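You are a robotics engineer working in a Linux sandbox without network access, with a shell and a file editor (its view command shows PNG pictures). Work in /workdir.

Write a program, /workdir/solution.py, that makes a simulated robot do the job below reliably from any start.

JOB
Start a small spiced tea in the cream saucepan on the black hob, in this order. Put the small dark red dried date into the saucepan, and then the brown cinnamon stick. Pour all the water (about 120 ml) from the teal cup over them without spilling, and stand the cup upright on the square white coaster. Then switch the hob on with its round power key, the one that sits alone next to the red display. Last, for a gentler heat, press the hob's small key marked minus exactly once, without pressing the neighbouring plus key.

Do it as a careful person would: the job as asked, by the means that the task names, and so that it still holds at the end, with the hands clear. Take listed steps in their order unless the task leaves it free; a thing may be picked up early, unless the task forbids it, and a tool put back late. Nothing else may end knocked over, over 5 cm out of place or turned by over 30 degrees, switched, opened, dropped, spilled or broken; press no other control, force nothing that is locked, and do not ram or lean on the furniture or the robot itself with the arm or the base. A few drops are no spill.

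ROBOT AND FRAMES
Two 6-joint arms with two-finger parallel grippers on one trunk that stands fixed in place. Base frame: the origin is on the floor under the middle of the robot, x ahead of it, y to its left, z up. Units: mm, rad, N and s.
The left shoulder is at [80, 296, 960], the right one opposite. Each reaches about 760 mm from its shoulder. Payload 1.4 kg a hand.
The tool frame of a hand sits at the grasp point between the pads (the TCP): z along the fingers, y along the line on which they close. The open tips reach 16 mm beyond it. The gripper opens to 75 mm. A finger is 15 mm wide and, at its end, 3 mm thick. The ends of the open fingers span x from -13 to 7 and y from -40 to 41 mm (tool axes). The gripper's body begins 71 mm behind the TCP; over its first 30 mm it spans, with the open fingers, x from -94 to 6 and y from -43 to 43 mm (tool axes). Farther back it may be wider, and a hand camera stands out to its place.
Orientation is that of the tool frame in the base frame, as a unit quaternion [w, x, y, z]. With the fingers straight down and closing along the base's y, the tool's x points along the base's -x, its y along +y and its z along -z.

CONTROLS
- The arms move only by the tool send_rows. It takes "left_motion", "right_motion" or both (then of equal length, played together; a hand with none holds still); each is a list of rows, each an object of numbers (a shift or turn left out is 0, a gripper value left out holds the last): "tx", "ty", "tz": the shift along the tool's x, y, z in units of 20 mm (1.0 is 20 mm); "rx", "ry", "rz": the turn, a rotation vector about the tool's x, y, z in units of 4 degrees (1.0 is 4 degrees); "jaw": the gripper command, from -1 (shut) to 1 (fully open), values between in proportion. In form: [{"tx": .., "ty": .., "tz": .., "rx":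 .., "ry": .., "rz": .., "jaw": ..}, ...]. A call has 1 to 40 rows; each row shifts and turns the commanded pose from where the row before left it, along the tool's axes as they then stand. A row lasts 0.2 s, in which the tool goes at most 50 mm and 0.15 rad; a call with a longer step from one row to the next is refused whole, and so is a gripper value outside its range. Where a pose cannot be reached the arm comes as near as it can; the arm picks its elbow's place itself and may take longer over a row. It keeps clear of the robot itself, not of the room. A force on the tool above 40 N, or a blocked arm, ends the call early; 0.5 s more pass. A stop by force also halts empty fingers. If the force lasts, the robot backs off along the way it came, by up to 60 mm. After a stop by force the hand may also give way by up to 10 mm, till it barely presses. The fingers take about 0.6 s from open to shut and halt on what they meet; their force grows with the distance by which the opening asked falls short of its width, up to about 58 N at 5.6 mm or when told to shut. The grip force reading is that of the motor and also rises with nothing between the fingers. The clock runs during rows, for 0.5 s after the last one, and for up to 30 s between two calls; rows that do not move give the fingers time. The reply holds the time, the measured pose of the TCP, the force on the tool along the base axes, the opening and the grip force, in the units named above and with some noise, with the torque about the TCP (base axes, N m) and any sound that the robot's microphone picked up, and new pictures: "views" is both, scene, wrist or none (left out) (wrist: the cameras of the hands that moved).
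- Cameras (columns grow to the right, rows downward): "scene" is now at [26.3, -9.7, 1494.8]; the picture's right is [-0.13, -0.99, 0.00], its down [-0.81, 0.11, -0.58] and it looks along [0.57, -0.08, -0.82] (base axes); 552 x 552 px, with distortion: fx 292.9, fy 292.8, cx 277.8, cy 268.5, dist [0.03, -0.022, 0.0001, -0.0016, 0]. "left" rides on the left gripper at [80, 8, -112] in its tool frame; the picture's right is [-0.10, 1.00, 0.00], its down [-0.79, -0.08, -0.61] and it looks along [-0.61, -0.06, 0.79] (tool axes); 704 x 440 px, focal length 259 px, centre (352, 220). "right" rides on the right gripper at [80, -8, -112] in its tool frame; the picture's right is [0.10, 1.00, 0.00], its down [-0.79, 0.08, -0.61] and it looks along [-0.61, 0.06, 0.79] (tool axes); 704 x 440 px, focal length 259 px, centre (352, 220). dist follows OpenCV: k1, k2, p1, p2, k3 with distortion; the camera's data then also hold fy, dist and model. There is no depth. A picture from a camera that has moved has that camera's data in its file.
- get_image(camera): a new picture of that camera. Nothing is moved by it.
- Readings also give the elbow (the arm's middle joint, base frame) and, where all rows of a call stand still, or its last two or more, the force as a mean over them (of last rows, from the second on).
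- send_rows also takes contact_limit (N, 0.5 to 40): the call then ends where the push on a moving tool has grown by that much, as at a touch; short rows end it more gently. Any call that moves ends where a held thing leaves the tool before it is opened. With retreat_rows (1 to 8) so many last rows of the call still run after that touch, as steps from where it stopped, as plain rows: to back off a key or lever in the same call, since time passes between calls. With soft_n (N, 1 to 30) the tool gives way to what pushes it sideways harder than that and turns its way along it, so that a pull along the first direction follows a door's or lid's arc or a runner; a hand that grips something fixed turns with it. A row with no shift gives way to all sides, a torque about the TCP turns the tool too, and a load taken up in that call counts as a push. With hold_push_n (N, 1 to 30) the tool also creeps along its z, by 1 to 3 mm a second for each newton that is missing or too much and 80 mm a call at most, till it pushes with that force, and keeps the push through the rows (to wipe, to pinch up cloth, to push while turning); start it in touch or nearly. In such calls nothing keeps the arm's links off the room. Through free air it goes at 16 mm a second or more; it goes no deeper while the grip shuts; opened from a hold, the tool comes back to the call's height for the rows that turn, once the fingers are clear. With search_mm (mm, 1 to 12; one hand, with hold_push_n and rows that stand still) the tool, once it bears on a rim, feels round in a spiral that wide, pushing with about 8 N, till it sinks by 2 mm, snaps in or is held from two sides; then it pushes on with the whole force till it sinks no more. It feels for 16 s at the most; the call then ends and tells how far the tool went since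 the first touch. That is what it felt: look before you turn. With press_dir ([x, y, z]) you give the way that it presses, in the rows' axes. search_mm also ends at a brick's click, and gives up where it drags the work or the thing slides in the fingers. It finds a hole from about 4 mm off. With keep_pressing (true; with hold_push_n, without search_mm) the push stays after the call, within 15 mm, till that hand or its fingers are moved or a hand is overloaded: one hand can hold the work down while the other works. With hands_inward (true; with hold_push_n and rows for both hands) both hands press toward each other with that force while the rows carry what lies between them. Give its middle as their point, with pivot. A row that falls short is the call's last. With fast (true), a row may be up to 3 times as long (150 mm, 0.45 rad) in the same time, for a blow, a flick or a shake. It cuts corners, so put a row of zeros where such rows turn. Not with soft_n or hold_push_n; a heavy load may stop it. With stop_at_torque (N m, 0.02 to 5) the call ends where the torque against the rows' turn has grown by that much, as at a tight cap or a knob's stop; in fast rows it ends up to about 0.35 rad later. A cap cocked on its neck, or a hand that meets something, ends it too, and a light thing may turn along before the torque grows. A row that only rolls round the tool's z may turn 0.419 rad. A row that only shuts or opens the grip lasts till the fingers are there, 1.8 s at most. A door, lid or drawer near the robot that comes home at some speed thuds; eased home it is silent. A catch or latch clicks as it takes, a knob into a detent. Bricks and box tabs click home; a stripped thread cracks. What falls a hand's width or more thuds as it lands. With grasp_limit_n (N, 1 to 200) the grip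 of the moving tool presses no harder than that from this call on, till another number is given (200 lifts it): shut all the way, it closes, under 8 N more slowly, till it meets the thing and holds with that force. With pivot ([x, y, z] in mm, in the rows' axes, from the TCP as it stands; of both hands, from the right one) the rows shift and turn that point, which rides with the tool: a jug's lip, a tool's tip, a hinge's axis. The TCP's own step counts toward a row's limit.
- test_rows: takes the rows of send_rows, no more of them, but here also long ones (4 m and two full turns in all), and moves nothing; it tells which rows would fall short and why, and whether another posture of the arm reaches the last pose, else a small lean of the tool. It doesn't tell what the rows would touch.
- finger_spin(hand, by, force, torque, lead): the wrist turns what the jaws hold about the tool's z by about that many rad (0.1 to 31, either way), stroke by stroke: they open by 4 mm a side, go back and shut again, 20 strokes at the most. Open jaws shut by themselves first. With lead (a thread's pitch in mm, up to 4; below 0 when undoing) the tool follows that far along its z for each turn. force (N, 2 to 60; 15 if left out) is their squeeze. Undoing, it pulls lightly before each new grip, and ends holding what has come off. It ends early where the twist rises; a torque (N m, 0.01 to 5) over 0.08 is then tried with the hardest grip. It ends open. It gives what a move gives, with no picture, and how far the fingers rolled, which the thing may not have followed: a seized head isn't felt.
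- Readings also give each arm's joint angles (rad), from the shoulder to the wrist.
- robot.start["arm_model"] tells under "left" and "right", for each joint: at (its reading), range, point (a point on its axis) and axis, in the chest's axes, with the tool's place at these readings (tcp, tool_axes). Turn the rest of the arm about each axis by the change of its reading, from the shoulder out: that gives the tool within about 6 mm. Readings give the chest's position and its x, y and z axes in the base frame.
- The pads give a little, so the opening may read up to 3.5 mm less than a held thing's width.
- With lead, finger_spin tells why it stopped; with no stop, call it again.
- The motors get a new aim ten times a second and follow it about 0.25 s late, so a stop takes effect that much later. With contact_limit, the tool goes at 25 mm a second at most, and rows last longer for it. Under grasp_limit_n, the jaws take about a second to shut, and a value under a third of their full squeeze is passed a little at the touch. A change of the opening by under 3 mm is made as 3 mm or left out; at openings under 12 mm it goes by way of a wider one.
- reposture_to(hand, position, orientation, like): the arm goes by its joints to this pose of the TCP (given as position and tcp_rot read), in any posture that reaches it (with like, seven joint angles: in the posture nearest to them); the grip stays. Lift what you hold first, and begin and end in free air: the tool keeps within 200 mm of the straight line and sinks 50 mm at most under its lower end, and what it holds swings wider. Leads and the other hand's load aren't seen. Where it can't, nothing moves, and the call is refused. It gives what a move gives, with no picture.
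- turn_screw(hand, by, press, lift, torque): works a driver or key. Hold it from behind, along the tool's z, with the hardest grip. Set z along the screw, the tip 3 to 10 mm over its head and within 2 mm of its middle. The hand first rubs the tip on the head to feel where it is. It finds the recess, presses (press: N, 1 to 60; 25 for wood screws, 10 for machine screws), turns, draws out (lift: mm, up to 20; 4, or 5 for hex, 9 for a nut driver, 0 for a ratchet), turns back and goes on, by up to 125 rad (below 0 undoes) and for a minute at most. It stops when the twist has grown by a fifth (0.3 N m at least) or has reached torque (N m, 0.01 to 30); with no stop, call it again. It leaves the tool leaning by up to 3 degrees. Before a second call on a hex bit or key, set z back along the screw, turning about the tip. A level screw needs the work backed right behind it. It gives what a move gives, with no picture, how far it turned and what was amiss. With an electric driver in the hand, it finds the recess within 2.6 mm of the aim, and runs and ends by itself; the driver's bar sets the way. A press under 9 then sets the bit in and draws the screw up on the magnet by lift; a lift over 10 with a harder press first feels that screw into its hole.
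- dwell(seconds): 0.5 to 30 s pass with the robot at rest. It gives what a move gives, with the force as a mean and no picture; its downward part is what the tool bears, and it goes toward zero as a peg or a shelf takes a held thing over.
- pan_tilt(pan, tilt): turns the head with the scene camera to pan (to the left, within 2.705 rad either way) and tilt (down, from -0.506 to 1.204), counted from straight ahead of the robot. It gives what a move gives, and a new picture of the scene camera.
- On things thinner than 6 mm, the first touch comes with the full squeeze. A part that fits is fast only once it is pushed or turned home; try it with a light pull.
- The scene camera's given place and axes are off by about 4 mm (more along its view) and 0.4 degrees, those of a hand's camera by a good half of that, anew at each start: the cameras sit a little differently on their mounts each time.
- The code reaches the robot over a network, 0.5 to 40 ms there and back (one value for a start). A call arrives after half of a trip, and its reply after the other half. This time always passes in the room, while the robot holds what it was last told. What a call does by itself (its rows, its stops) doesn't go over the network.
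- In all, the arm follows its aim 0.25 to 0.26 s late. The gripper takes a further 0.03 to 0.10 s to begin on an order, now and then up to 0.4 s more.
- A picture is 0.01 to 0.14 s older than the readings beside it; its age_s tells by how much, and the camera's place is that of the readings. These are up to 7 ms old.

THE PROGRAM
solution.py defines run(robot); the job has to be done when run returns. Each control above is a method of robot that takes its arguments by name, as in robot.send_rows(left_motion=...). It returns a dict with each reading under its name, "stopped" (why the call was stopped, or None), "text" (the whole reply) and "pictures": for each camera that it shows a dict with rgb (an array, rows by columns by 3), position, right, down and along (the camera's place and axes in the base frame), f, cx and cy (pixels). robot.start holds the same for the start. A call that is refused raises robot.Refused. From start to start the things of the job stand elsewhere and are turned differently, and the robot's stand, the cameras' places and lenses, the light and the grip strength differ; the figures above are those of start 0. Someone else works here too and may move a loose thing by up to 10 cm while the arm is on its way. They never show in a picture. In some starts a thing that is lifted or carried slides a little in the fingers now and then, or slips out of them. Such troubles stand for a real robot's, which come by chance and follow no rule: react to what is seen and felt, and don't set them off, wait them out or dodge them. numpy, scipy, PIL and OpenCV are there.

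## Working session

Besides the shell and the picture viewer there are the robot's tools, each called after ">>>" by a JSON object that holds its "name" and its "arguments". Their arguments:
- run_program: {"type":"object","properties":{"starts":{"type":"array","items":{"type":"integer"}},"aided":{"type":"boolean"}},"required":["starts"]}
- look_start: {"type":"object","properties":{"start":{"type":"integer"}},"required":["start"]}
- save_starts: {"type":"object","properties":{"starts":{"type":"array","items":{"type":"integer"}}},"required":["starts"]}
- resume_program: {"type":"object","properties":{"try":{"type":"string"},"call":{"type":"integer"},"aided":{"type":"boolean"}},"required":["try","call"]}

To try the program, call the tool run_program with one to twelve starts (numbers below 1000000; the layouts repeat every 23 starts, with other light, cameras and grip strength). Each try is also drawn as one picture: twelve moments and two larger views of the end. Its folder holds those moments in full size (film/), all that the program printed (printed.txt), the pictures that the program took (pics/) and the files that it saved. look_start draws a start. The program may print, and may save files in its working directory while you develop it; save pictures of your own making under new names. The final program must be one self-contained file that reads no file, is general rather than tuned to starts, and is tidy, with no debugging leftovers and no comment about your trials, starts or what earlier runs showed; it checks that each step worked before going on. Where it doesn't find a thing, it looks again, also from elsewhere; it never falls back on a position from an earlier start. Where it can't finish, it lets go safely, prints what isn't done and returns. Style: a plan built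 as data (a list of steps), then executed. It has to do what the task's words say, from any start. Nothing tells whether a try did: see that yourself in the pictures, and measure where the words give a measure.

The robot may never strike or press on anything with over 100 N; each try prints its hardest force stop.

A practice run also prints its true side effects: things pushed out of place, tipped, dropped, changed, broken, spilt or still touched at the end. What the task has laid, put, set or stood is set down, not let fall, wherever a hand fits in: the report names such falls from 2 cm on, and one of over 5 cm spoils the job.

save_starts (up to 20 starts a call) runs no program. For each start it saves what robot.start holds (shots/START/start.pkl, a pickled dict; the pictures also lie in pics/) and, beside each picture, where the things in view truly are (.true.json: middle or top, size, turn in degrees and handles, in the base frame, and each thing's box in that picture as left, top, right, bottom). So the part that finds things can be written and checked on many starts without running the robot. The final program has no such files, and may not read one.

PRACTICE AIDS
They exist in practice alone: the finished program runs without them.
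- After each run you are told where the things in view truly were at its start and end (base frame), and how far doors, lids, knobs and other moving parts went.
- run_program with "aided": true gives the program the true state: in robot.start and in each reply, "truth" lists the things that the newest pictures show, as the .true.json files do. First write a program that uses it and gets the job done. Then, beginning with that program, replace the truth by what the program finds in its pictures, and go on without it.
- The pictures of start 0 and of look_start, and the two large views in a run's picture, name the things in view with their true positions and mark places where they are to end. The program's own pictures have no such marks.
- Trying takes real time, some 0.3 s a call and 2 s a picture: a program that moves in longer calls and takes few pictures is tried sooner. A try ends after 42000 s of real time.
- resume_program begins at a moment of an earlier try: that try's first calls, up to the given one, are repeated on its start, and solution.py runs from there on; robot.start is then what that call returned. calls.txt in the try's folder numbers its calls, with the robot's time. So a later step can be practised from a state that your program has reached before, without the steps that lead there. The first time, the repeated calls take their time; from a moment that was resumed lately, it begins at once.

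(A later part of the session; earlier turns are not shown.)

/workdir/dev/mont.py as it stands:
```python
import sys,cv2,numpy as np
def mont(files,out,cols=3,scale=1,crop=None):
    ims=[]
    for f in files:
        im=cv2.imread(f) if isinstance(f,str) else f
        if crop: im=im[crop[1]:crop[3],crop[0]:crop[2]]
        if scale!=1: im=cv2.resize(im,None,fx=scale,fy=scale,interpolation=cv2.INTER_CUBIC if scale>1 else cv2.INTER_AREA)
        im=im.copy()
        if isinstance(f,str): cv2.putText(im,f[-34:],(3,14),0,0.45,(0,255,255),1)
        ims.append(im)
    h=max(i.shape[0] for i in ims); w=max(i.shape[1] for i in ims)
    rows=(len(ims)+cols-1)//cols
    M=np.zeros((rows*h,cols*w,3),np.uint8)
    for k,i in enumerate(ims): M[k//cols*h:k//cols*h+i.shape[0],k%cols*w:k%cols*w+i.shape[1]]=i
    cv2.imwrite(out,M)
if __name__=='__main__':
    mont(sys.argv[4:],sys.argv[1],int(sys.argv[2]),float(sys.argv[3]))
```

View /workdir/view/a.png

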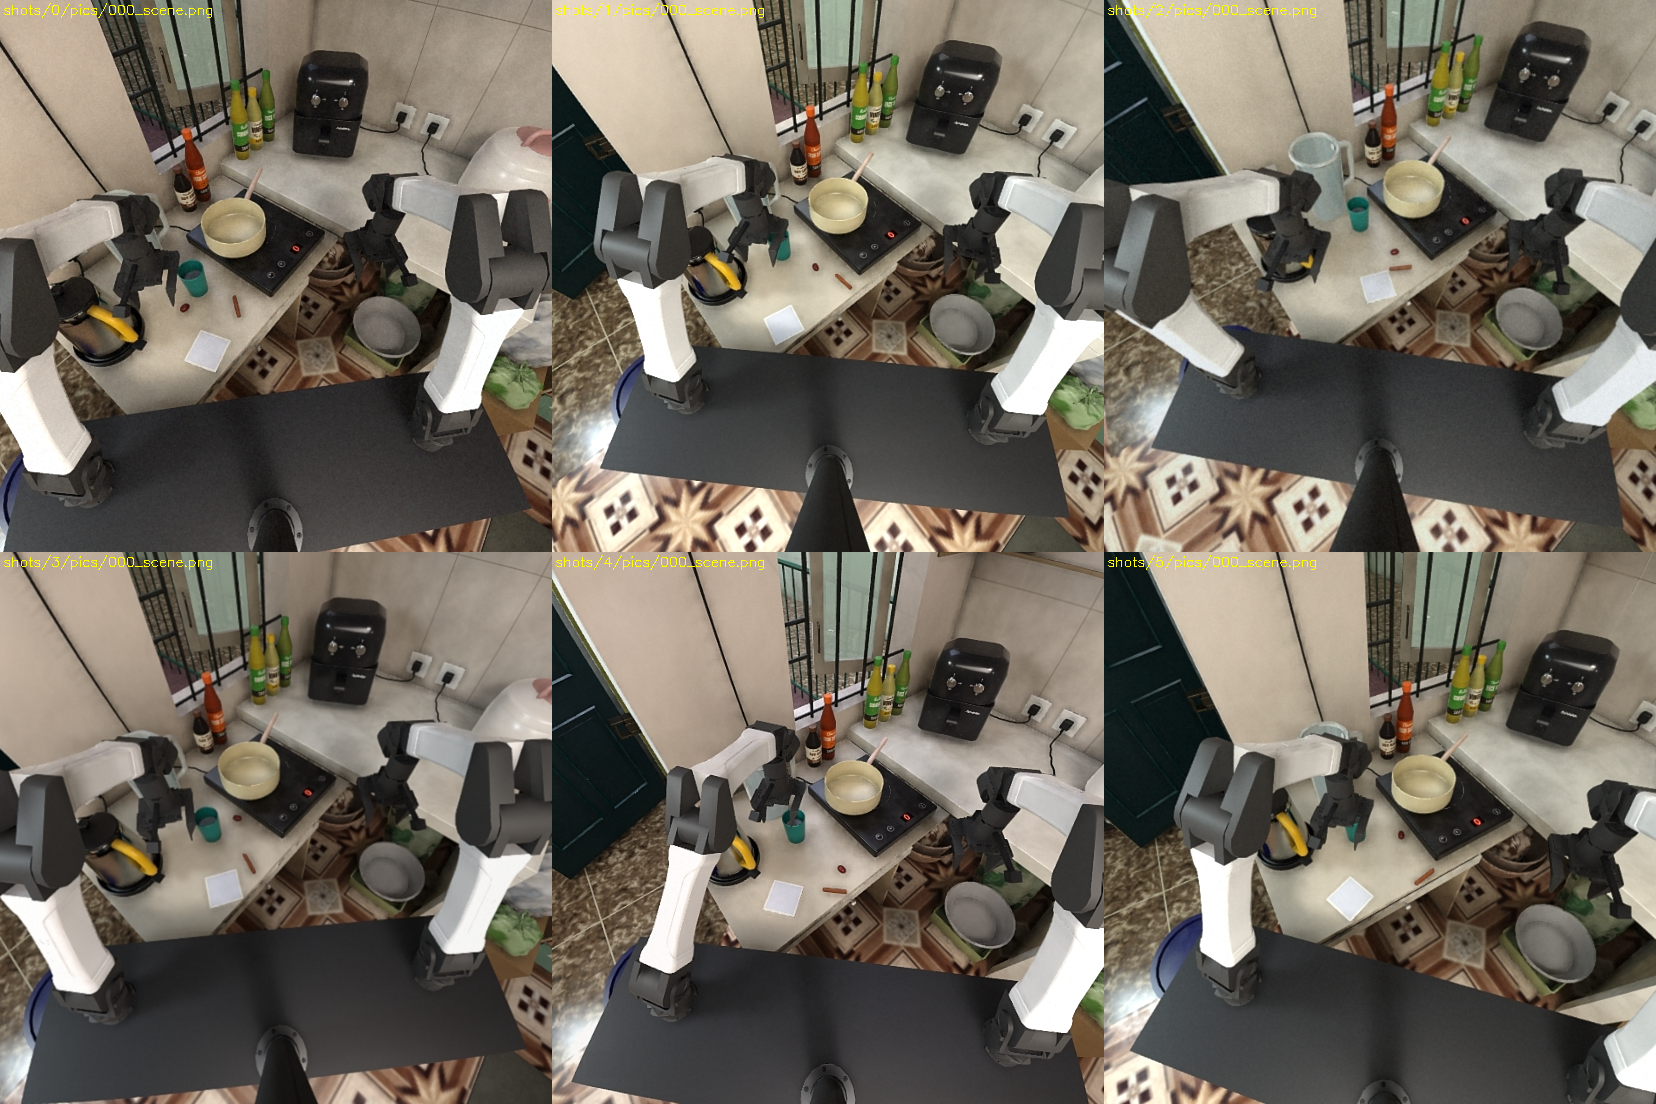

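```bash
cd /workdir; python3 dev/mont.py view/a.png 3 1 shots/{7,8,16,17,11,21}/pics/000_scene.png; python3 dev/mont.py view/b.png 2 1 shots/{17,8,11}/pics/000_{left,right}.png; cat shots/17/pics/*.true.json | tr '{' '\n' | cut -c1-220
```

```text
"time_s": 0.0, "things": [
"name": "dried jujube", "centre": [361.0, -256.0, 749.0], "size": [21.0, 29.0, 18.0], "yaw": -97.0, "tilt": 0, "foot_top_z": [740.0, 758.0]}, 
"name": "saucepan", "centre": [466.0, -461.0, 832.0], "size": [341.0, 190.0, 88.0], "yaw": -70.0, "tilt": 0, "foot_top_z": [788.0, 876.0], "handles": [[503.0, -564.0, 861.0]]}, 
"name": "cinnamon quill", "centre": [234.0, -116.0, 746.0], "size": [12.0, 70.0, 12.0], "yaw": 121.0, "tilt": 0, "foot_top_z": [740.0, 752.0]}, 
"name": "tooth mug", "centre": [378.0, -159.0, 790.0], "size": [70.0, 67.0, 100.0], "yaw": -58.0, "tilt": 0, "foot_top_z": [740.0, 840.0]}, 
"name": "blank coaster", "centre": [230.0, -10.0, 742.0], "size": [90.0, 90.0, 4.0], "yaw": 4.0, "tilt": 0, "foot_top_z": [740.0, 744.0]}, 
"name": "hob minus key", "centre": [260.0, -340.0, 788.0], "handles": [[260.0, -340.0, 790.0]], "moves": "slides", "axis": [0.0, 0.0, -1.0], "now": -0.0, "shut_open": [0.0, 2.0]}, 
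"name": "hob plus key", "centre": [260.0, -390.0, 788.0], "handles": [[260.0, -390.0, 790.0]], "moves": "slides", "axis": [0.0, 0.0, -1.0], "now": -0.0, "shut_open": [0.0, 2.0]}, 
"name": "induction hob", "centre": [400.0, -440.0, 764.0], "size": [290.0, 350.0, 48.0], "yaw": -90.0, "tilt": 0, "foot_top_z": [740.0, 788.0]}, 
"name": "water jug", "centre": [610.0, -189.0, 860.0], "size": [185.0, 127.0, 240.0], "yaw": -90.0, "tilt": 0, "foot_top_z": [740.0, 980.0], "handles": [[610.0, -270.0, 885.0]], "box": [0, 426, 11, 440]}, 
"name": "kettle lid", "centre": [495.0, 43.0, 944.0], "handles": [[511.0, 48.0, 967.0]], "moves": "turns", "axis": [0.26, -0.97, 0.0], "pivot": [446.0, 31.0, 944.0], "now": -0.0, "shut_open": [0.0, 82.0], "box": [0, 385,
"name": "electric kettle", "centre": [471.0, 37.0, 848.0], "size": [199.0, 140.0, 185.0], "yaw": -165.0, "tilt": 0, "foot_top_z": [756.0, 941.0], "handles": [[391.0, 16.0, 871.0]], "box": [0, 166, 213, 432]}, 
"name": "kettle switch", "centre": [398.0, 18.0, 778.0], "handles": [[393.0, 16.0, 782.0]], "moves": "turns", "axis": [0.26, -0.97, 0.0], "pivot": [435.0, 28.0, 778.0], "now": 0.0, "shut_open": [0.0, 14.0], "box": [24, 1
"name": "kettle base", "centre": [500.0, 45.0, 751.0], "size": [170.0, 170.0, 23.0], "yaw": -165.0, "tilt": 0, "foot_top_z": [740.0, 763.0], "box": [66, 155, 230, 273]}, 
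"name": "soy sauce bottle", "centre": [700.0, -420.0, 825.0], "size": [60.0, 60.0, 170.0], "yaw": -90.0, "tilt": 0, "foot_top_z": [740.0, 910.0]}, 
"name": "induction hob cord", "centre": [709.0, -220.0, 1014.0], "corners": [[725.0, -170.0, 1413.0], [725.0, -170.0, 1413.0], [575.0, -340.0, 765.0], [575.0, -340.0, 765.0]], "top_z": 1420.0}, 
"name": "fish sauce bottle", "centre": [700.0, -490.0, 870.0], "size": [60.0, 60.0, 260.0], "yaw": -90.0, "tilt": 0, "foot_top_z": [740.0, 1000.0]}]}
"time_s": 0.0, "things": [
"name": "dried jujube", "centre": [361.0, -256.0, 749.0], "size": [21.0, 29.0, 18.0], "yaw": -97.0, "tilt": 0, "foot_top_z": [740.0, 758.0], "box": [389, 71, 414, 108]}, 
"name": "saucepan", "centre": [466.0, -461.0, 832.0], "size": [341.0, 190.0, 88.0], "yaw": -70.0, "tilt": 0, "foot_top_z": [788.0, 876.0], "handles": [[503.0, -564.0, 861.0]], "box": [0, 60, 351, 298]}, 
"name": "cinnamon quill", "centre": [234.0, -116.0, 746.0], "size": [12.0, 70.0, 12.0], "yaw": 121.0, "tilt": 0, "foot_top_z": [740.0, 752.0]}, 
"name": "tooth mug", "centre": [378.0, -159.0, 790.0], "size": [70.0, 67.0, 100.0], "yaw": -58.0, "tilt": 0, "foot_top_z": [740.0, 840.0], "box": [465, 84, 623, 203]}, 
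"name": "blank coaster", "centre": [230.0, -10.0, 742.0], "size": [90.0, 90.0, 4.0], "yaw": 4.0, "tilt": 0, "foot_top_z": [740.0, 744.0]}, 
"name": "hob minus key", "centre": [260.0, -340.0, 788.0], "handles": [[260.0, -340.0, 790.0]], "moves": "slides", "axis": [0.0, 0.0, -1.0], "now": -0.0, "shut_open": [0.0, 2.0]}, 
"name": "hob plus key", "centre": [260.0, -390.0, 788.0], "handles": [[260.0, -390.0, 790.0]], "moves": "slides", "axis": [0.0, 0.0, -1.0], "now": -0.0, "shut_open": [0.0, 2.0]}, 
"name": "induction hob", "centre": [400.0, -440.0, 764.0], "size": [290.0, 350.0, 48.0], "yaw": -90.0, "tilt": 0, "foot_top_z": [740.0, 788.0], "box": [0, 0, 368, 277]}, 
"name": "water jug", "centre": [610.0, -189.0, 860.0], "size": [185.0, 127.0, 240.0], "yaw": -90.0, "tilt": 0, "foot_top_z": [740.0, 980.0], "handles": [[610.0, -270.0, 885.0]], "box": [352, 250, 575, 440]}, 
"name": "kettle lid", "centre": [495.0, 43.0, 944.0], "handles": [[511.0, 48.0, 967.0]], "moves": "turns", "axis": [0.26, -0.97, 0.0], "pivot": [446.0, 31.0, 944.0], "now": -0.0, "shut_open": [0.0, 82.0]}, 
"name": "electric kettle", "centre": [471.0, 37.0, 848.0], "size": [199.0, 140.0, 185.0], "yaw": -165.0, "tilt": 0, "foot_top_z": [756.0, 941.0], "handles": [[391.0, 16.0, 871.0]], "box": [555, 186, 704, 400]}, 
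"name": "kettle switch", "centre": [398.0, 18.0, 778.0], "handles": [[393.0, 16.0, 782.0]], "moves": "turns", "axis": [0.26, -0.97, 0.0], "pivot": [435.0, 28.0, 778.0], "now": 0.0, "shut_open": [0.0, 14.0], "box": [657, 
"name": "kettle base", "centre": [500.0, 45.0, 751.0], "size": [170.0, 170.0, 23.0], "yaw": -165.0, "tilt": 0, "foot_top_z": [740.0, 763.0], "box": [536, 168, 704, 283]}, 
"name": "soy sauce bottle", "centre": [700.0, -420.0, 825.0], "size": [60.0, 60.0, 170.0], "yaw": -90.0, "tilt": 0, "foot_top_z": [740.0, 910.0], "box": [210, 392, 240, 434]}, 
"name": "induction hob cord", "centre": [709.0, -220.0, 1014.0], "corners": [[725.0, -170.0, 1413.0], [725.0, -170.0, 1413.0], [575.0, -340.0, 765.0], [575.0, -340.0, 765.0]], "top_z": 1420.0, "box": [319, 290, 355, 323]
"name": "fish sauce bottle", "centre": [700.0, -490.0, 870.0], "size": [60.0, 60.0, 260.0], "yaw": -90.0, "tilt": 0, "foot_top_z": [740.0, 1000.0], "box": [128, 342, 211, 440]}]}
"time_s": 0.0, "things": [
"name": "dried jujube", "centre": [361.0, -256.0, 749.0], "size": [21.0, 29.0, 18.0], "yaw": -97.0, "tilt": 0, "foot_top_z": [740.0, 758.0], "box": [264, 251, 272, 261]}, 
"name": "saucepan", "centre": [466.0, -461.0, 832.0], "size": [341.0, 190.0, 88.0], "yaw": -70.0, "tilt": 0, "foot_top_z": [788.0, 876.0], "handles": [[503.0, -564.0, 861.0]], "box": [256, 166, 324, 232]}, 
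"name": "cinnamon quill", "centre": [234.0, -116.0, 746.0], "size": [12.0, 70.0, 12.0], "yaw": 121.0, "tilt": 0, "foot_top_z": [740.0, 752.0], "box": [239, 311, 265, 324]}, 
"name": "tooth mug", "centre": [378.0, -159.0, 790.0], "size": [70.0, 67.0, 100.0], "yaw": -58.0, "tilt": 0, "foot_top_z": [740.0, 840.0], "box": [218, 242, 247, 280]}, 
"name": "blank coaster", "centre": [230.0, -10.0, 742.0], "size": [90.0, 90.0, 4.0], "yaw": 4.0, "tilt": 0, "foot_top_z": [740.0, 744.0], "box": [194, 319, 242, 366]}, 
"name": "hob minus key", "centre": [260.0, -340.0, 788.0], "handles": [[260.0, -340.0, 790.0]], "moves": "slides", "axis": [0.0, 0.0, -1.0], "now": -0.0, "shut_open": [0.0, 2.0], "box": [310, 255, 318, 263]}, 
"name": "hob plus key", "centre": [260.0, -390.0, 788.0], "handles": [[260.0, -390.0, 790.0]], "moves": "slides", "axis": [0.0, 0.0, -1.0], "now": -0.0, "shut_open": [0.0, 2.0], "box": [323, 246, 332, 254]}, 
"name": "induction hob", "centre": [400.0, -440.0, 764.0], "size": [290.0, 350.0, 48.0], "yaw": -90.0, "tilt": 0, "foot_top_z": [740.0, 788.0], "box": [240, 159, 385, 281]}, 
"name": "water jug", "centre": [610.0, -189.0, 860.0], "size": [185.0, 127.0, 240.0], "yaw": -90.0, "tilt": 0, "foot_top_z": [740.0, 980.0], "handles": [[610.0, -270.0, 885.0]], "box": [144, 136, 226, 234]}, 
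"name": "kettle lid", "centre": [495.0, 43.0, 944.0], "handles": [[511.0, 48.0, 967.0]], "moves": "turns", "axis": [0.26, -0.97, 0.0], "pivot": [446.0, 31.0, 944.0], "now": -0.0, "shut_open": [0.0, 82.0], "box": [91, 218
"name": "electric kettle", "centre": [471.0, 37.0, 848.0], "size": [199.0, 140.0, 185.0], "yaw": -165.0, "tilt": 0, "foot_top_z": [756.0, 941.0], "handles": [[391.0, 16.0, 871.0]], "box": [93, 220, 176, 299]}, 
"name": "kettle switch", "centre": [398.0, 18.0, 778.0], "handles": [[393.0, 16.0, 782.0]], "moves": "turns", "axis": [0.26, -0.97, 0.0], "pivot": [435.0, 28.0, 778.0], "now": 0.0, "shut_open": [0.0, 14.0], "box": [167, 
"name": "kettle base", "centre": [500.0, 45.0, 751.0], "size": [170.0, 170.0, 23.0], "yaw": -165.0, "tilt": 0, "foot_top_z": [740.0, 763.0], "box": [118, 248, 183, 306]}, 
"name": "soy sauce bottle", "centre": [700.0, -420.0, 825.0], "size": [60.0, 60.0, 170.0], "yaw": -90.0, "tilt": 0, "foot_top_z": [740.0, 910.0], "box": [240, 149, 245, 167]}, 
"name": "induction hob cord", "centre": [709.0, -220.0, 1014.0], "corners": [[725.0, -170.0, 1413.0], [725.0, -170.0, 1413.0], [575.0, -340.0, 765.0], [575.0, -340.0, 765.0]], "top_z": 1420.0, "box": [88, -30, 247, 192]}
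"name": "fish sauce bottle", "centre": [700.0, -490.0, 870.0], "size": [60.0, 60.0, 260.0], "yaw": -90.0, "tilt": 0, "foot_top_z": [740.0, 1000.0], "box": [258, 78, 275, 161]}]}
```

View /workdir/view/a.png

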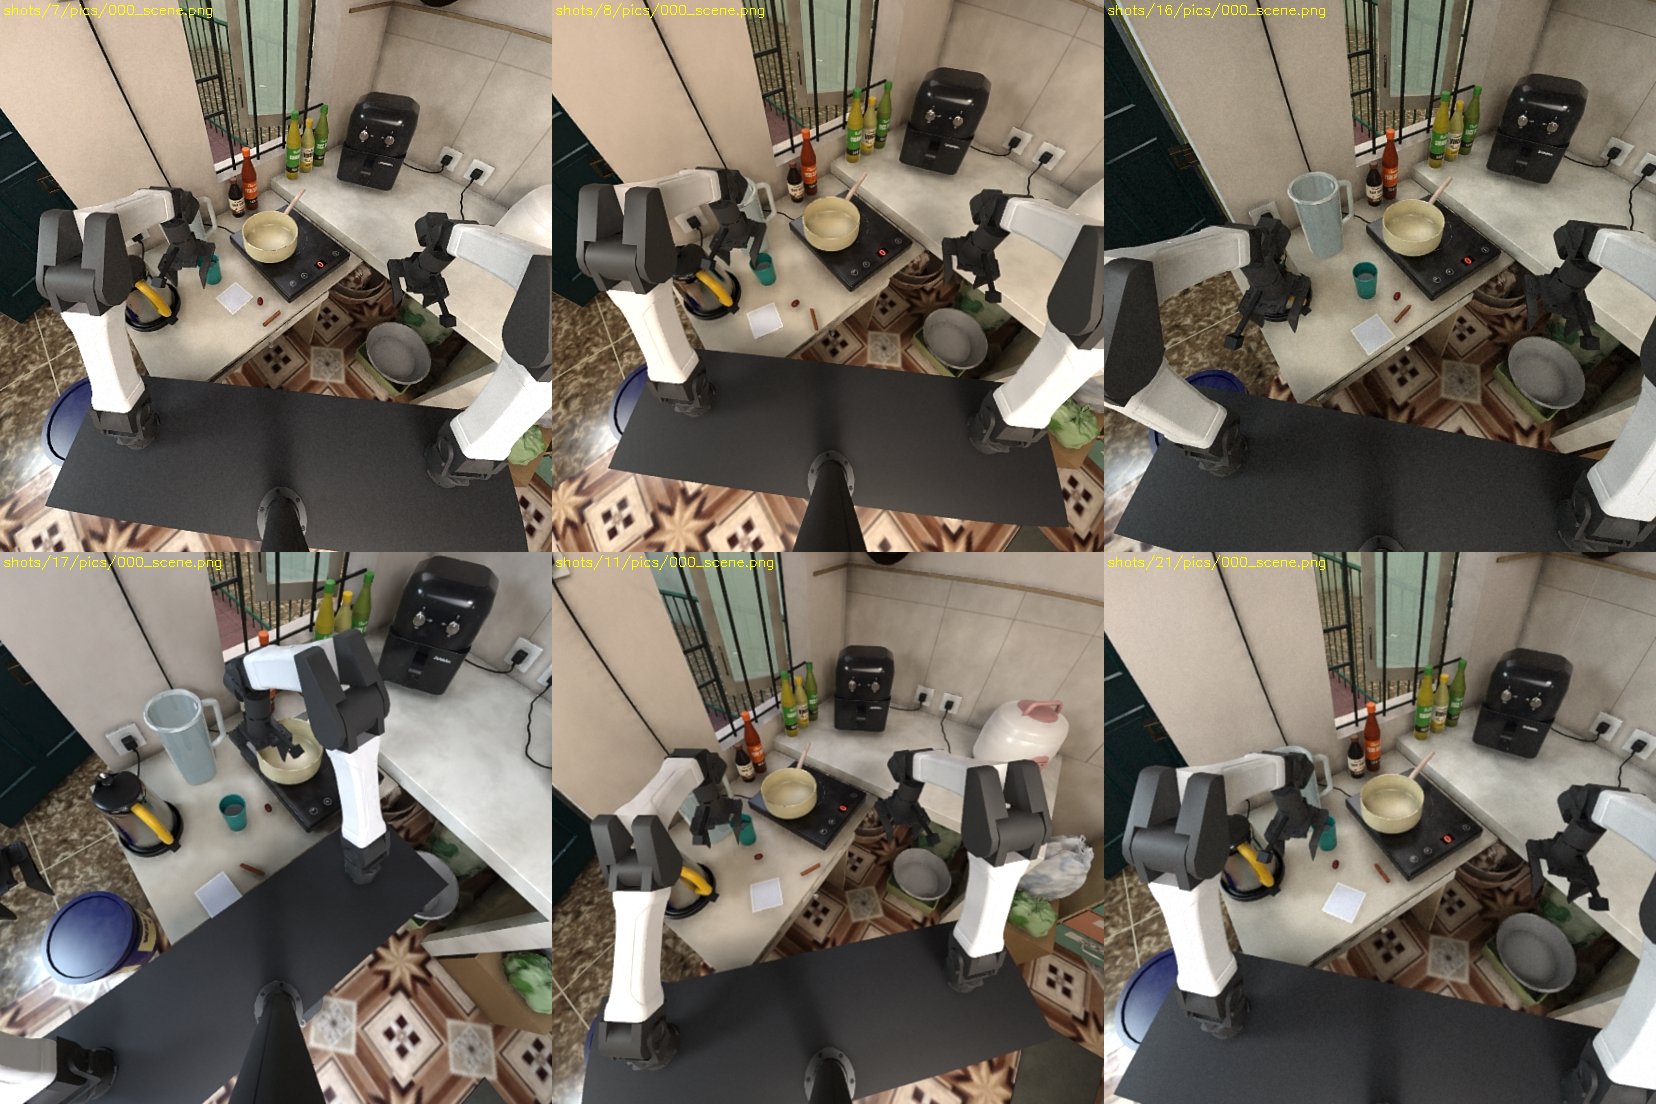

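View /workdir/view/b.png

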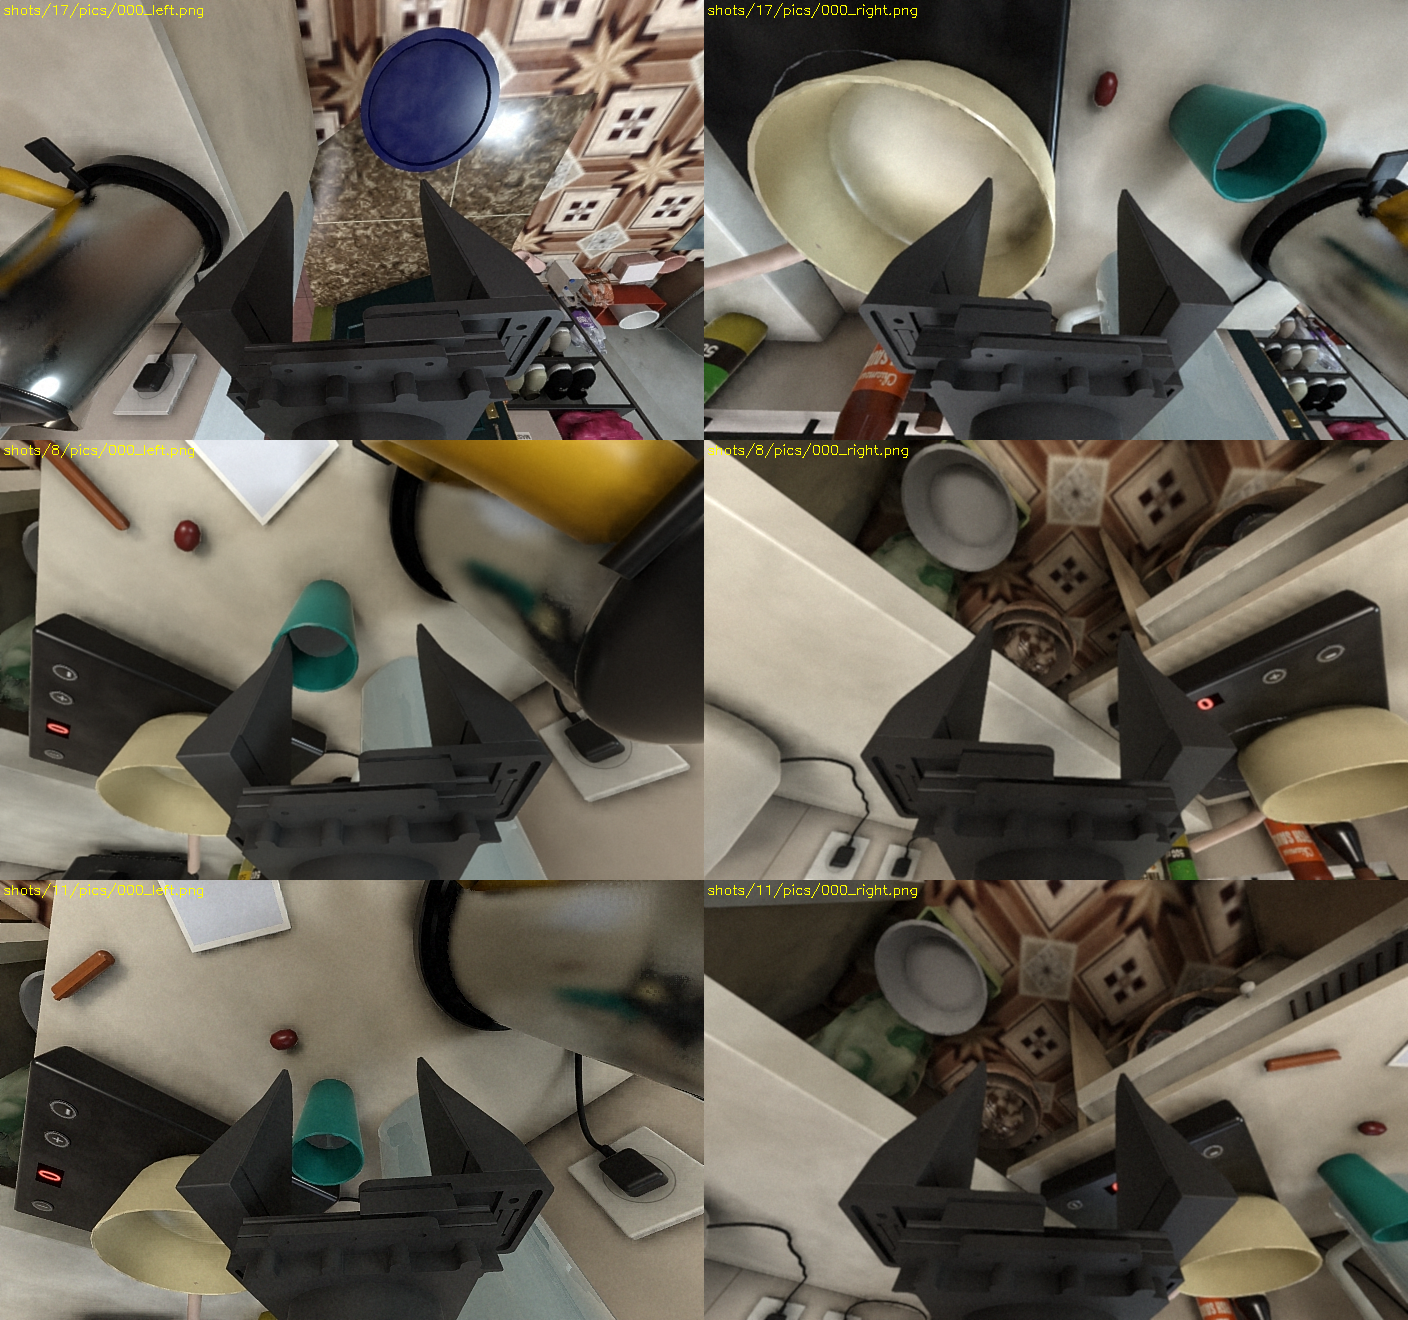

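```bash
cd /workdir; cat > dev/camerr.py <<'E'
import json,pickle,numpy as np,cv2
from scipy.optimize import least_squares
from scipy.spatial.transform import Rotation as Rot
np.set_printoptions(precision=1,suppress=True,linewidth=200)
for s in list(range(0,12))+[23,24,25,26]:
    d=pickle.load(open(f'shots/{s}/start.pkl','rb'))
    for c in ('scene','left'):
        p=d['pictures'][c]; T=json.load(open(f'shots/{s}/pics/000_{c}.true.json'))['things']
        R=np.array([p['right'],p['down'],p['along']]); K=np.array([[p['f'],0,p['cx']],[0,p.get('fy',p['f']),p['cy']],[0,0,1]])
        out=[]
        for t in T:
            if 'box' in t and t['name'] in('dried jujube','hob power key','hob minus key','cinnamon quill'):
                b=t['box']
                if b[1]<=0: continue
                q=R@(np.array(t['centre'])-p['position'])
                uv=cv2.projectPoints(q[None],np.zeros(3),np.zeros(3),K,np.array(p.get('dist',np.zeros(5)),float))[0].ravel()
                out.append((t['name'][:7],np.array([(b[0]+b[2])/2,(b[1]+b[3])/2])-uv))
        print(s,c,p['rgb'].shape,p['f'],p['cx'],' '.join(f'{n}{e}' for n,e in out))
E
python3 dev/camerr.py
```

```text
0 scene (552, 552, 3) 292.9 277.8 dried j[-1.3 -0.1] cinnamo[-1.3 -0.8] hob pow[-0.5 -1.1] hob min[-1.4 -0.7]
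0 left (440, 704, 3) 259.1 352.0 dried j[-2.4  5.5] cinnamo[-7.  10.2] hob pow[-2.4 16.9] hob min[-3.6 13.4]
1 scene (552, 552, 3) 270.7 277.8 dried j[-0.2 -0.7] cinnamo[-0.  -0.3] hob pow[-0.5 -1.2] hob min[-0.1 -0.6]
1 left (440, 704, 3) 259.1 352.0 dried j[10.1 12.6] cinnamo[22.3 25.4] hob pow[41.7 21. ] hob min[32.7 20.9]
2 scene (552, 552, 3) 275.6 277.8 dried j[-0.2 -2.7] cinnamo[-0.2 -3. ] hob pow[ 1.1 -2.3] hob min[ 0.7 -2.2]
2 left (440, 704, 3) 259.1 352.0 cinnamo[-2.  12.1] hob pow[-0.5 17.6] hob min[-0.7 14.6]
3 scene (552, 552, 3) 281.7 277.8 dried j[ 2.  -2.7] cinnamo[ 2.2 -1.3] hob pow[ 2.4 -2.5] hob min[ 2.4 -2.3]
3 left (440, 704, 3) 259.1 352.0 dried j[-22.2 -10.2] cinnamo[-17.3 -31.7] hob pow[-61.5 -17.1] hob min[-42.7 -23.8]
4 scene (552, 552, 3) 281.9 277.8 dried j[-0.9  1.6] cinnamo[-1.1  1.6] hob pow[-0.7  1.6] hob min[-1.4  1.8]
4 left (440, 704, 3) 259.1 352.0 dried j[ 1.2 20.8] hob pow[17.  21.1] hob min[11.3 21.8]
5 scene (552, 552, 3) 302.2 277.8 dried j[ 1.1 -0.4] cinnamo[ 0.5 -1.3] hob pow[ 0.8 -1.2] hob min[ 1.  -1.4]
5 left (440, 704, 3) 259.1 352.0 cinnamo[-12.8  -2.8] hob pow[-20.8   6.2] hob min[-16.    2.1]
6 scene (552, 552, 3) 266.3 277.8 dried j[ 2.9 -1.3] cinnamo[ 2.1 -0. ] hob pow[ 2. -1.] hob min[ 1.8 -0.6]
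6 left (440, 704, 3) 259.1 352.0 dried j[ 1.4 -3.1] cinnamo[-3.8 -1.6] hob pow[-11.8   0.6] hob min[-6.  -2.6]
7 scene (552, 552, 3) 259.5 277.8 dried j[2.5 0.6] cinnamo[2.9 1.2] hob pow[2.9 0.3] hob min[2.4 1. ]
7 left (440, 704, 3) 259.1 352.0 dried j[0.6 1.3] cinnamo[ 5.2 -2.2] hob pow[-15.5   2.6] hob min[-6.9 -2.1]
8 scene (552, 552, 3) 256.1 277.8 dried j[-0.1  1.4] cinnamo[-0.5  1.7] hob pow[ 0.6 -0.9] hob min[0.5 0.3]
8 left (440, 704, 3) 259.1 352.0 dried j[10.1  6.4] hob pow[16.4 -0.9] hob min[15.7  1.5]
9 scene (552, 552, 3) 300.2 277.8 dried j[-0.9  2.3] cinnamo[-1.7  1.9] hob pow[-1.  2.] hob min[-1.7  2.1]
9 left (440, 704, 3) 259.1 352.0 cinnamo[ 1.5 11.1] hob pow[16.2  5.6] hob min[11.8  6.3]
10 scene (552, 552, 3) 300.7 277.8 dried j[1.1 2. ] cinnamo[1.2 2. ] hob pow[1.4 2.5] hob min[0.9 2.4]
10 left (440, 704, 3) 259.1 352.0 dried j[-0.4  3.8] cinnamo[-3.1  5.8] hob pow[ 3.6 10.2] hob min[1.7 9.1]
11 scene (552, 552, 3) 257.4 277.8 dried j[ 0.9 -0.5] cinnamo[ 0.3 -0.4] hob min[ 1.  -0.2]
11 left (440, 704, 3) 259.1 352.0 dried j[-6.   9.1] cinnamo[ 0.1 17.5] hob pow[-9.8 20.6] hob min[-5.3 14.7]
23 scene (552, 552, 3) 284.6 277.8 dried j[ 0.9 -2.8] cinnamo[ 0.7 -2.7] hob pow[ 0.2 -1.6] hob min[-0.1 -1.6]
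23 left (440, 704, 3) 259.1 352.0 dried j[-2.8  5.3] cinnamo[-3.6  9.5] hob pow[ 2.5 13.7] hob min[ 1.8 11.6]
24 scene (552, 552, 3) 265.1 277.8 dried j[0.4 0.4] cinnamo[0.3 0.5] hob pow[ 0.8 -0.6] hob min[0.1 0.4]
24 left (440, 704, 3) 259.1 352.0 dried j[11.5 18.9] cinnamo[21.2 30.3] hob pow[39.8 26.4] hob min[31.2 27.1]
25 scene (552, 552, 3) 290.0 277.8 dried j[-1.4  0.6] cinnamo[-1.8  0.6] hob pow[-2.   1.1] hob min[-2.1  1. ]
25 left (440, 704, 3) 259.1 352.0 cinnamo[-5.3 13.9] hob pow[-3.9 21.5] hob min[-4.  18.1]
26 scene (552, 552, 3) 299.1 277.8 dried j[-0.6  0.2] cinnamo[-1.4  0.7] hob pow[-0.3  0.5] hob min[-1.   0.5]
26 left (440, 704, 3) 259.1 352.0 dried j[-23.1  -7.9] cinnamo[-17.  -27.9] hob pow[-61.2 -13.5] hob min[-41.8 -20.2]
```

```bash
cd /workdir; cat > dev/base.py <<'E'
import numpy as np, pickle, os, time
from scipy.spatial.transform import Rotation as Rot
np.set_printoptions(precision=2,suppress=True,linewidth=200)
def quat(q): return Rot.from_quat([q[1],q[2],q[3],q[0]]).as_matrix()
def toq(R):
    q=Rot.from_matrix(R).as_quat(); return [float(q[3]),float(q[0]),float(q[1]),float(q[2])]
def rv(v): return Rot.from_rotvec(v).as_matrix()
def lean_rot(az,lean,roll,side=0):
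    D=np.diag([-1.,1,-1])
    return rv([0,0,np.radians(az)])@rv([0,-np.radians(lean),0])@rv([np.radians(side),0,0])@D@rv([0,0,np.radians(roll)])
class Kin:
    def __init__(s,m,chest):
        k=[0,1,3,4,5,6]
        s.at=np.array(m['at'])[k]; s.rng=np.array(m['range'])[k]; s.pt=np.array(m['point'])[k]+chest
        s.ax=np.array(m['axis'])[k]; s.ax/=np.linalg.norm(s.ax,axis=1)[:,None]
        s.tcp=np.array(m['tcp'])+chest; s.R0=Rot.from_matrix(np.array(m['tool_axes']).T).as_matrix()
    def fk(s,q,full=False):
        R=np.eye(3); t=np.zeros(3); P=[];A=[]
        for i in range(6):
            P.append(R@s.pt[i]+t); A.append(R@s.ax[i])
            r=rv(s.ax[i]*(q[i]-s.at[i])); t=t+R@(s.pt[i]-r@s.pt[i]); R=R@r
        out=(R@s.tcp+t,R@s.R0)
        return out+(np.array(P),np.array(A)) if full else out
    def ik(s,p,R,q):
        q=np.array(q,float)
        for _ in range(60):
            a,B,P,A=s.fk(q,True)
            e=np.r_[p-a,200*Rot.from_matrix(R@B.T).as_rotvec()]
            if np.linalg.norm(e)<0.05: break
            J=np.vstack([np.cross(A,a-P).T,200*A.T])
            d=np.linalg.solve(J.T@J+25*np.eye(6),J.T@e); d*=min(1,0.4/abs(d).max())
            q=np.clip(q+d,s.rng[:,0],s.rng[:,1])
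        return q,np.linalg.norm(e)
class Arm:
    def __init__(s,robot,h,log):
        s.r=robot; s.h=h; s.log=log; s.last=robot.start
        s.p,s.R=s.read(); s.kin=Kin(robot.start['arm_model'][h],np.array([0,0,960.])) if 'arm_model' in robot.start else None
    def read(s): return np.array(s.last[s.h+'_position']),quat(s.last[s.h+'_tcp_rot'])
    def q(s): return np.array(s.last[s.h+'_joint angles'])[[0,1,3,4,5,6]]
    def go(s,p=None,R=None,jaw=None,step=30,ang=0.12,still=0,show=True,**kw):
        p=s.p if p is None else np.array(p,float); R=s.R if R is None else R
        w=Rot.from_matrix(s.R.T@R).as_rotvec()
        n=max(1,int(np.ceil(max(np.linalg.norm(p-s.p)/step,np.linalg.norm(w)/ang))))
        rows=[];d=(p-s.p)/n
        for i in range(n):
            t=(s.R@rv(w*i/n)).T@d/20; a=np.degrees(w/n)/4
            row=dict(zip(('tx','ty','tz','rx','ry','rz'),map(float,np.r_[t,a])))
            if jaw is not None: row['jaw']=jaw
            rows.append(row)
        rows+=[{'tx':0.}]*still
        for i in range(0,len(rows),40):
            k=dict(kw)
            if i+40<len(rows): k.pop('views',None)
            s.last=s.r.send_rows(**{s.h+'_motion':rows[i:i+40]},**k)
        s.p,s.R=p,R
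        a,B=s.read()
        s.log.append(dict(hand=s.h,p=p,R=R,reply=s.last))
        if show: print(s.h,'t',s.last['time_s'],'cmd',p,'err',a-p,np.degrees(Rot.from_matrix(B@R.T).as_rotvec()),'q',s.q(),'F',s.last[s.h+'_ft_force'],'w',s.last[s.h+'_gripper_width'],s.last[s.h+'_grip_force'],s.last['stopped'])
        return s.last
E
cat > dev/e1.py <<'E'
def run(robot):
    print(os.getcwd(), [m for m in dir(robot) if m[0]!='_'])
    log=[]
    L=Arm(robot,'left',log); Rr=Arm(robot,'right',log)
    r=L.go(still=2); print(r['text']); print(r.keys())
    L.go(still=2)
    L.go(L.p+[0,0,1]); L.go(L.p+[0,0,1]); L.go(L.p+[0,0,2]); L.go(L.p+[0,0,4]); L.go(L.p+[0,0,-2]); L.go(L.p+[0,0,-2]);L.go(L.p+[0,0,-4])
    L.go([420,120,930],views='both')
    L.go(still=5)
    for p,az,lean,roll in [([480,60,930],-30,15,0),([480,60,930],-30,15,45),([480,60,930],-30,15,-45),([480,60,930],-30,15,90),([480,60,930],-30,15,-90),([480,60,930],-30,15,0),
        ([560,60,960],-25,30,0),([600,40,980],-25,30,90),([520,60,900],-25,30,0),([440,100,900],-28,45,0),([440,100,900],-28,30,0),([440,100,860],-28,15,0),([440,100,830],-28,0,0),([440,100,860],-28,15,0),([440,100,900],-28,30,0),([420,120,930],0,0,0)]:
        L.go(p,lean_rot(az,lean,roll),views='both')
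    r=robot.pan_tilt(pan=0.1,tilt=0.9); print(r['text'])
    pickle.dump((robot.start,log),open('log.pkl','wb'))
E
cat dev/base.py dev/e1.py > solution.py
```

```text
(no output)
```

>>> {"name": "run_program", "arguments": {"starts": [3], "aided": true}}

```text
start 3: the program ran to its end; ended at 48 s after 28 calls; force stops 0; side effects: none; picture: runs/003_start3/film.png
truly, at the start (base frame, mm): dried jujube middle [532.0, 86.0, 749.0], turned -19.0 degrees; saucepan middle [726.0, 3.0, 832.0], turned -25.0 degrees; cinnamon quill middle [373.0, 53.0, 746.0], turned 114.0 degrees; tooth mug middle [483.0, 163.0, 790.0], turned 84.0 degrees; blank coaster middle [308.0, 125.0, 742.0], turned -168.0 degrees; hob power key middle [636.0, -198.0, 788.0], slid to -0.0 (shut 0.0, open 2.0); hob minus key middle [495.0, -57.0, 788.0], slid to -0.0 (shut 0.0, open 2.0); hob plus key middle [530.0, -92.0, 788.0], slid to -0.0 (shut 0.0, open 2.0); kettle switch middle [339.0, 294.0, 778.0], turned to 0.0 degrees (shut 0.0, open 14.0); electric kettle middle [378.0, 360.0, 848.0], turned -120.0 degrees; kettle lid middle [390.0, 381.0, 944.0], turned to -0.0 degrees (shut 0.0, open 82.0); kettle base middle [392.0, 385.0, 751.0], turned -120.0 degrees; water jug middle [635.0, 298.0, 860.0], turned -45.0 degrees; chopstick middle [400.0, 209.0, 607.0], turned 45.0 degrees; chopstick middle [414.0, 194.0, 607.0], turned 45.0 degrees; chopstick middle [428.0, 180.0, 607.0], turned 45.0 degrees
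truly, at the end (base frame, mm): dried jujube middle [532.0, 86.0, 749.0], turned -19.0 degrees; saucepan middle [726.0, 3.0, 832.0], turned -25.0 degrees; cinnamon quill middle [373.0, 53.0, 746.0], turned 114.0 degrees; tooth mug middle [483.0, 163.0, 790.0], turned 84.0 degrees; blank coaster middle [308.0, 125.0, 742.0], turned -168.0 degrees; hob power key middle [636.0, -198.0, 788.0], slid to -0.0 (shut 0.0, open 2.0); hob minus key middle [495.0, -57.0, 788.0], slid to -0.0 (shut 0.0, open 2.0); hob plus key middle [530.0, -92.0, 788.0], slid to -0.0 (shut 0.0, open 2.0); induction hob middle [665.0, -28.0, 764.0], turned -45.0 degrees; kettle switch middle [339.0, 294.0, 778.0], turned to 0.0 degrees (shut 0.0, open 14.0); kitchen desk cutlery tray middle [467.0, 120.0, 609.0], slid to -0.0 (shut 0.0, open 257.0); chopstick middle [442.0, 166.0, 607.0], turned 45.0 degrees; chopstick middle [428.0, 180.0, 607.0], turned 45.0 degrees; chopstick middle [414.0, 194.0, 607.0], turned 45.0 degrees; water jug middle [635.0, 298.0, 860.0], turned -45.0 degrees; chopstick middle [400.0, 209.0, 607.0], turned 45.0 degrees
truly, parts that move: hob power key slides from 0 (shut) to 2 (open) mm: -0 at the start, -0 to -0 on the way, -0 at the end; hob minus key slides from 0 (shut) to 2 (open) mm: -0 at the start, -0 to -0 on the way, -0 at the end; hob plus key slides from 0 (shut) to 2 (open) mm: -0 at the start, -0 to -0 on the way, -0 at the end; kettle switch turns from 0 (shut) to 14 (open) degrees: 0 at the start, 0 to 0 on the way, 0 at the end; kettle lid turns from 0 (shut) to 82 (open) degrees: -0 at the start, -0 to -0 on the way, -0 at the end; kitchen desk cutlery tray slides from 0 (shut) to 257 (open) mm: -0 at the start, -0 to -0 on the way, -0 at the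 end
7 -5.9] [ 0.71  0.67 -0.27] q [0.42 0.63 1.24 1.02 1.55 1.47] F [5.3, -3.2, -0.5] w 74.9 0.0 None
left t 31.4 cmd [480.  60. 930.] err [0.7 0.7 2.6] [-0.55 -0.43  0.38] q [0.52 0.81 0.86 1.2  1.57 0.  ] F [6.4, -3.8, 2.0] w 74.9 0.0 None
left t 32.6 cmd [560.  60. 960.] err [-2.1 -1.5  4.2] [-0.19 -0.25 -0.38] q [0.45 0.91 0.61 1.09 1.57 0.01] F [4.4, -3.0, 2.6] w 74.9 0.1 None
left t 34.3 cmd [600.  40. 980.] err [-26.   14.4  -8.2] [-27.37  11.92  50.12] q [ 0.49  1.06  0.3   1.24  1.59 -0.51] F [-4.5, 2.5, 0.0] w 74.9 0.1 None
left t 37.8 cmd [520.  60. 900.] err [-11.9 -87.1  10.6] [-25.49  12.71  50.27] q [0.58 0.76 1.13 0.75 1.64 1.13] F [9.3, -4.3, 1.6] w 74.9 0.1 None
left t 39.1 cmd [440. 100. 900.] err [ -14.  -161.5   29.9] [-25.32  12.78  49.92] q [0.84 0.5  1.52 0.55 2.01 1.29] F [7.5, -7.5, 1.3] w 74.9 0.1 None
left t 40.3 cmd [440. 100. 900.] err [ -14.3 -161.9   38.2] [-26.92  11.79  49.88] q [0.75 0.52 1.43 0.65 1.72 1.23] F [-4.6, 2.7, -1.7] w 74.9 0.0 None
left t 41.4 cmd [440. 100. 860.] err [ -14.4 -180.1   43.3] [-26.95  11.32  50.14] q [0.69 0.69 1.29 0.71 1.45 1.19] F [-4.3, 3.0, -0.7] w 74.9 0.0 None
left t 42.5 cmd [440. 100. 830.] err [ -13.6 -194.4   47. ] [-26.99  11.41  50.01] q [0.64 0.91 1.04 0.86 1.2  1.1 ] F [-8.4, 4.7, -1.2] w 74.9 0.1 None
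left t 43.7 cmd [440. 100. 860.] err [ -13.4 -179.6   35.1] [-26.13  12.49  49.98] q [0.68 0.72 1.27 0.72 1.44 1.18] F [6.6, -4.2, 0.4] w 74.9 0.0 None
left t 44.8 cmd [440. 100. 900.] err [ -13.1 -160.7   30.1] [-26.02  12.5   50.07] q [0.74 0.54 1.42 0.66 1.71 1.23] F [-0.4, 0.5, -0.4] w 74.9 0.1 None
left t 46.5 cmd [420. 120. 930.] err [ -22.9 -169.4   34.6] [-26.64  11.47  49.45] q [0.59 0.57 1.31 0.96 1.18 1.53] F [-7.1, 4.3, -1.7] w 74.9 0.0 None
time_s: 47.7
left_position: [397.2, -49.4, 964.7]
left_tcp_rot: [-0.096, -0.414, 0.878, -0.223]
left_ft_force: [-5.3, 1.8, -1.4]
left_ft_torque: [0.03, -0.07, 0.0]
left_gripper_width: 74.9
left_grip_force: 0.2
left_joint angles: [0.586, 0.567, 0.0, 1.309, 0.965, 1.176, 1.529]
left_elbow: [195.1, 210.0, 1182.9]
right_position: [397.1, -303.3, 884.3]
right_tcp_rot: [0.001, 0.0, 1.0, -0.003]
right_ft_force: [0.3, 0.0, -0.3]
right_ft_torque: [-0.01, 0.01, 0.03]
right_gripper_width: 74.9
right_grip_force: 0.0
right_joint angles: [-0.005, 0.466, 0.0, 1.63, 1.044, 1.578, -0.007]
right_elbow: [199.1, -301.0, 1195.9]
chest position: [0.1, -0.1, 959.9]
chest axes: [[1.0, 0.0, 0.0], [0.0, 1.0, 0.0], [0.0, 0.0, 1.0]]
head pan, tilt: [0.099, 0.899]
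```

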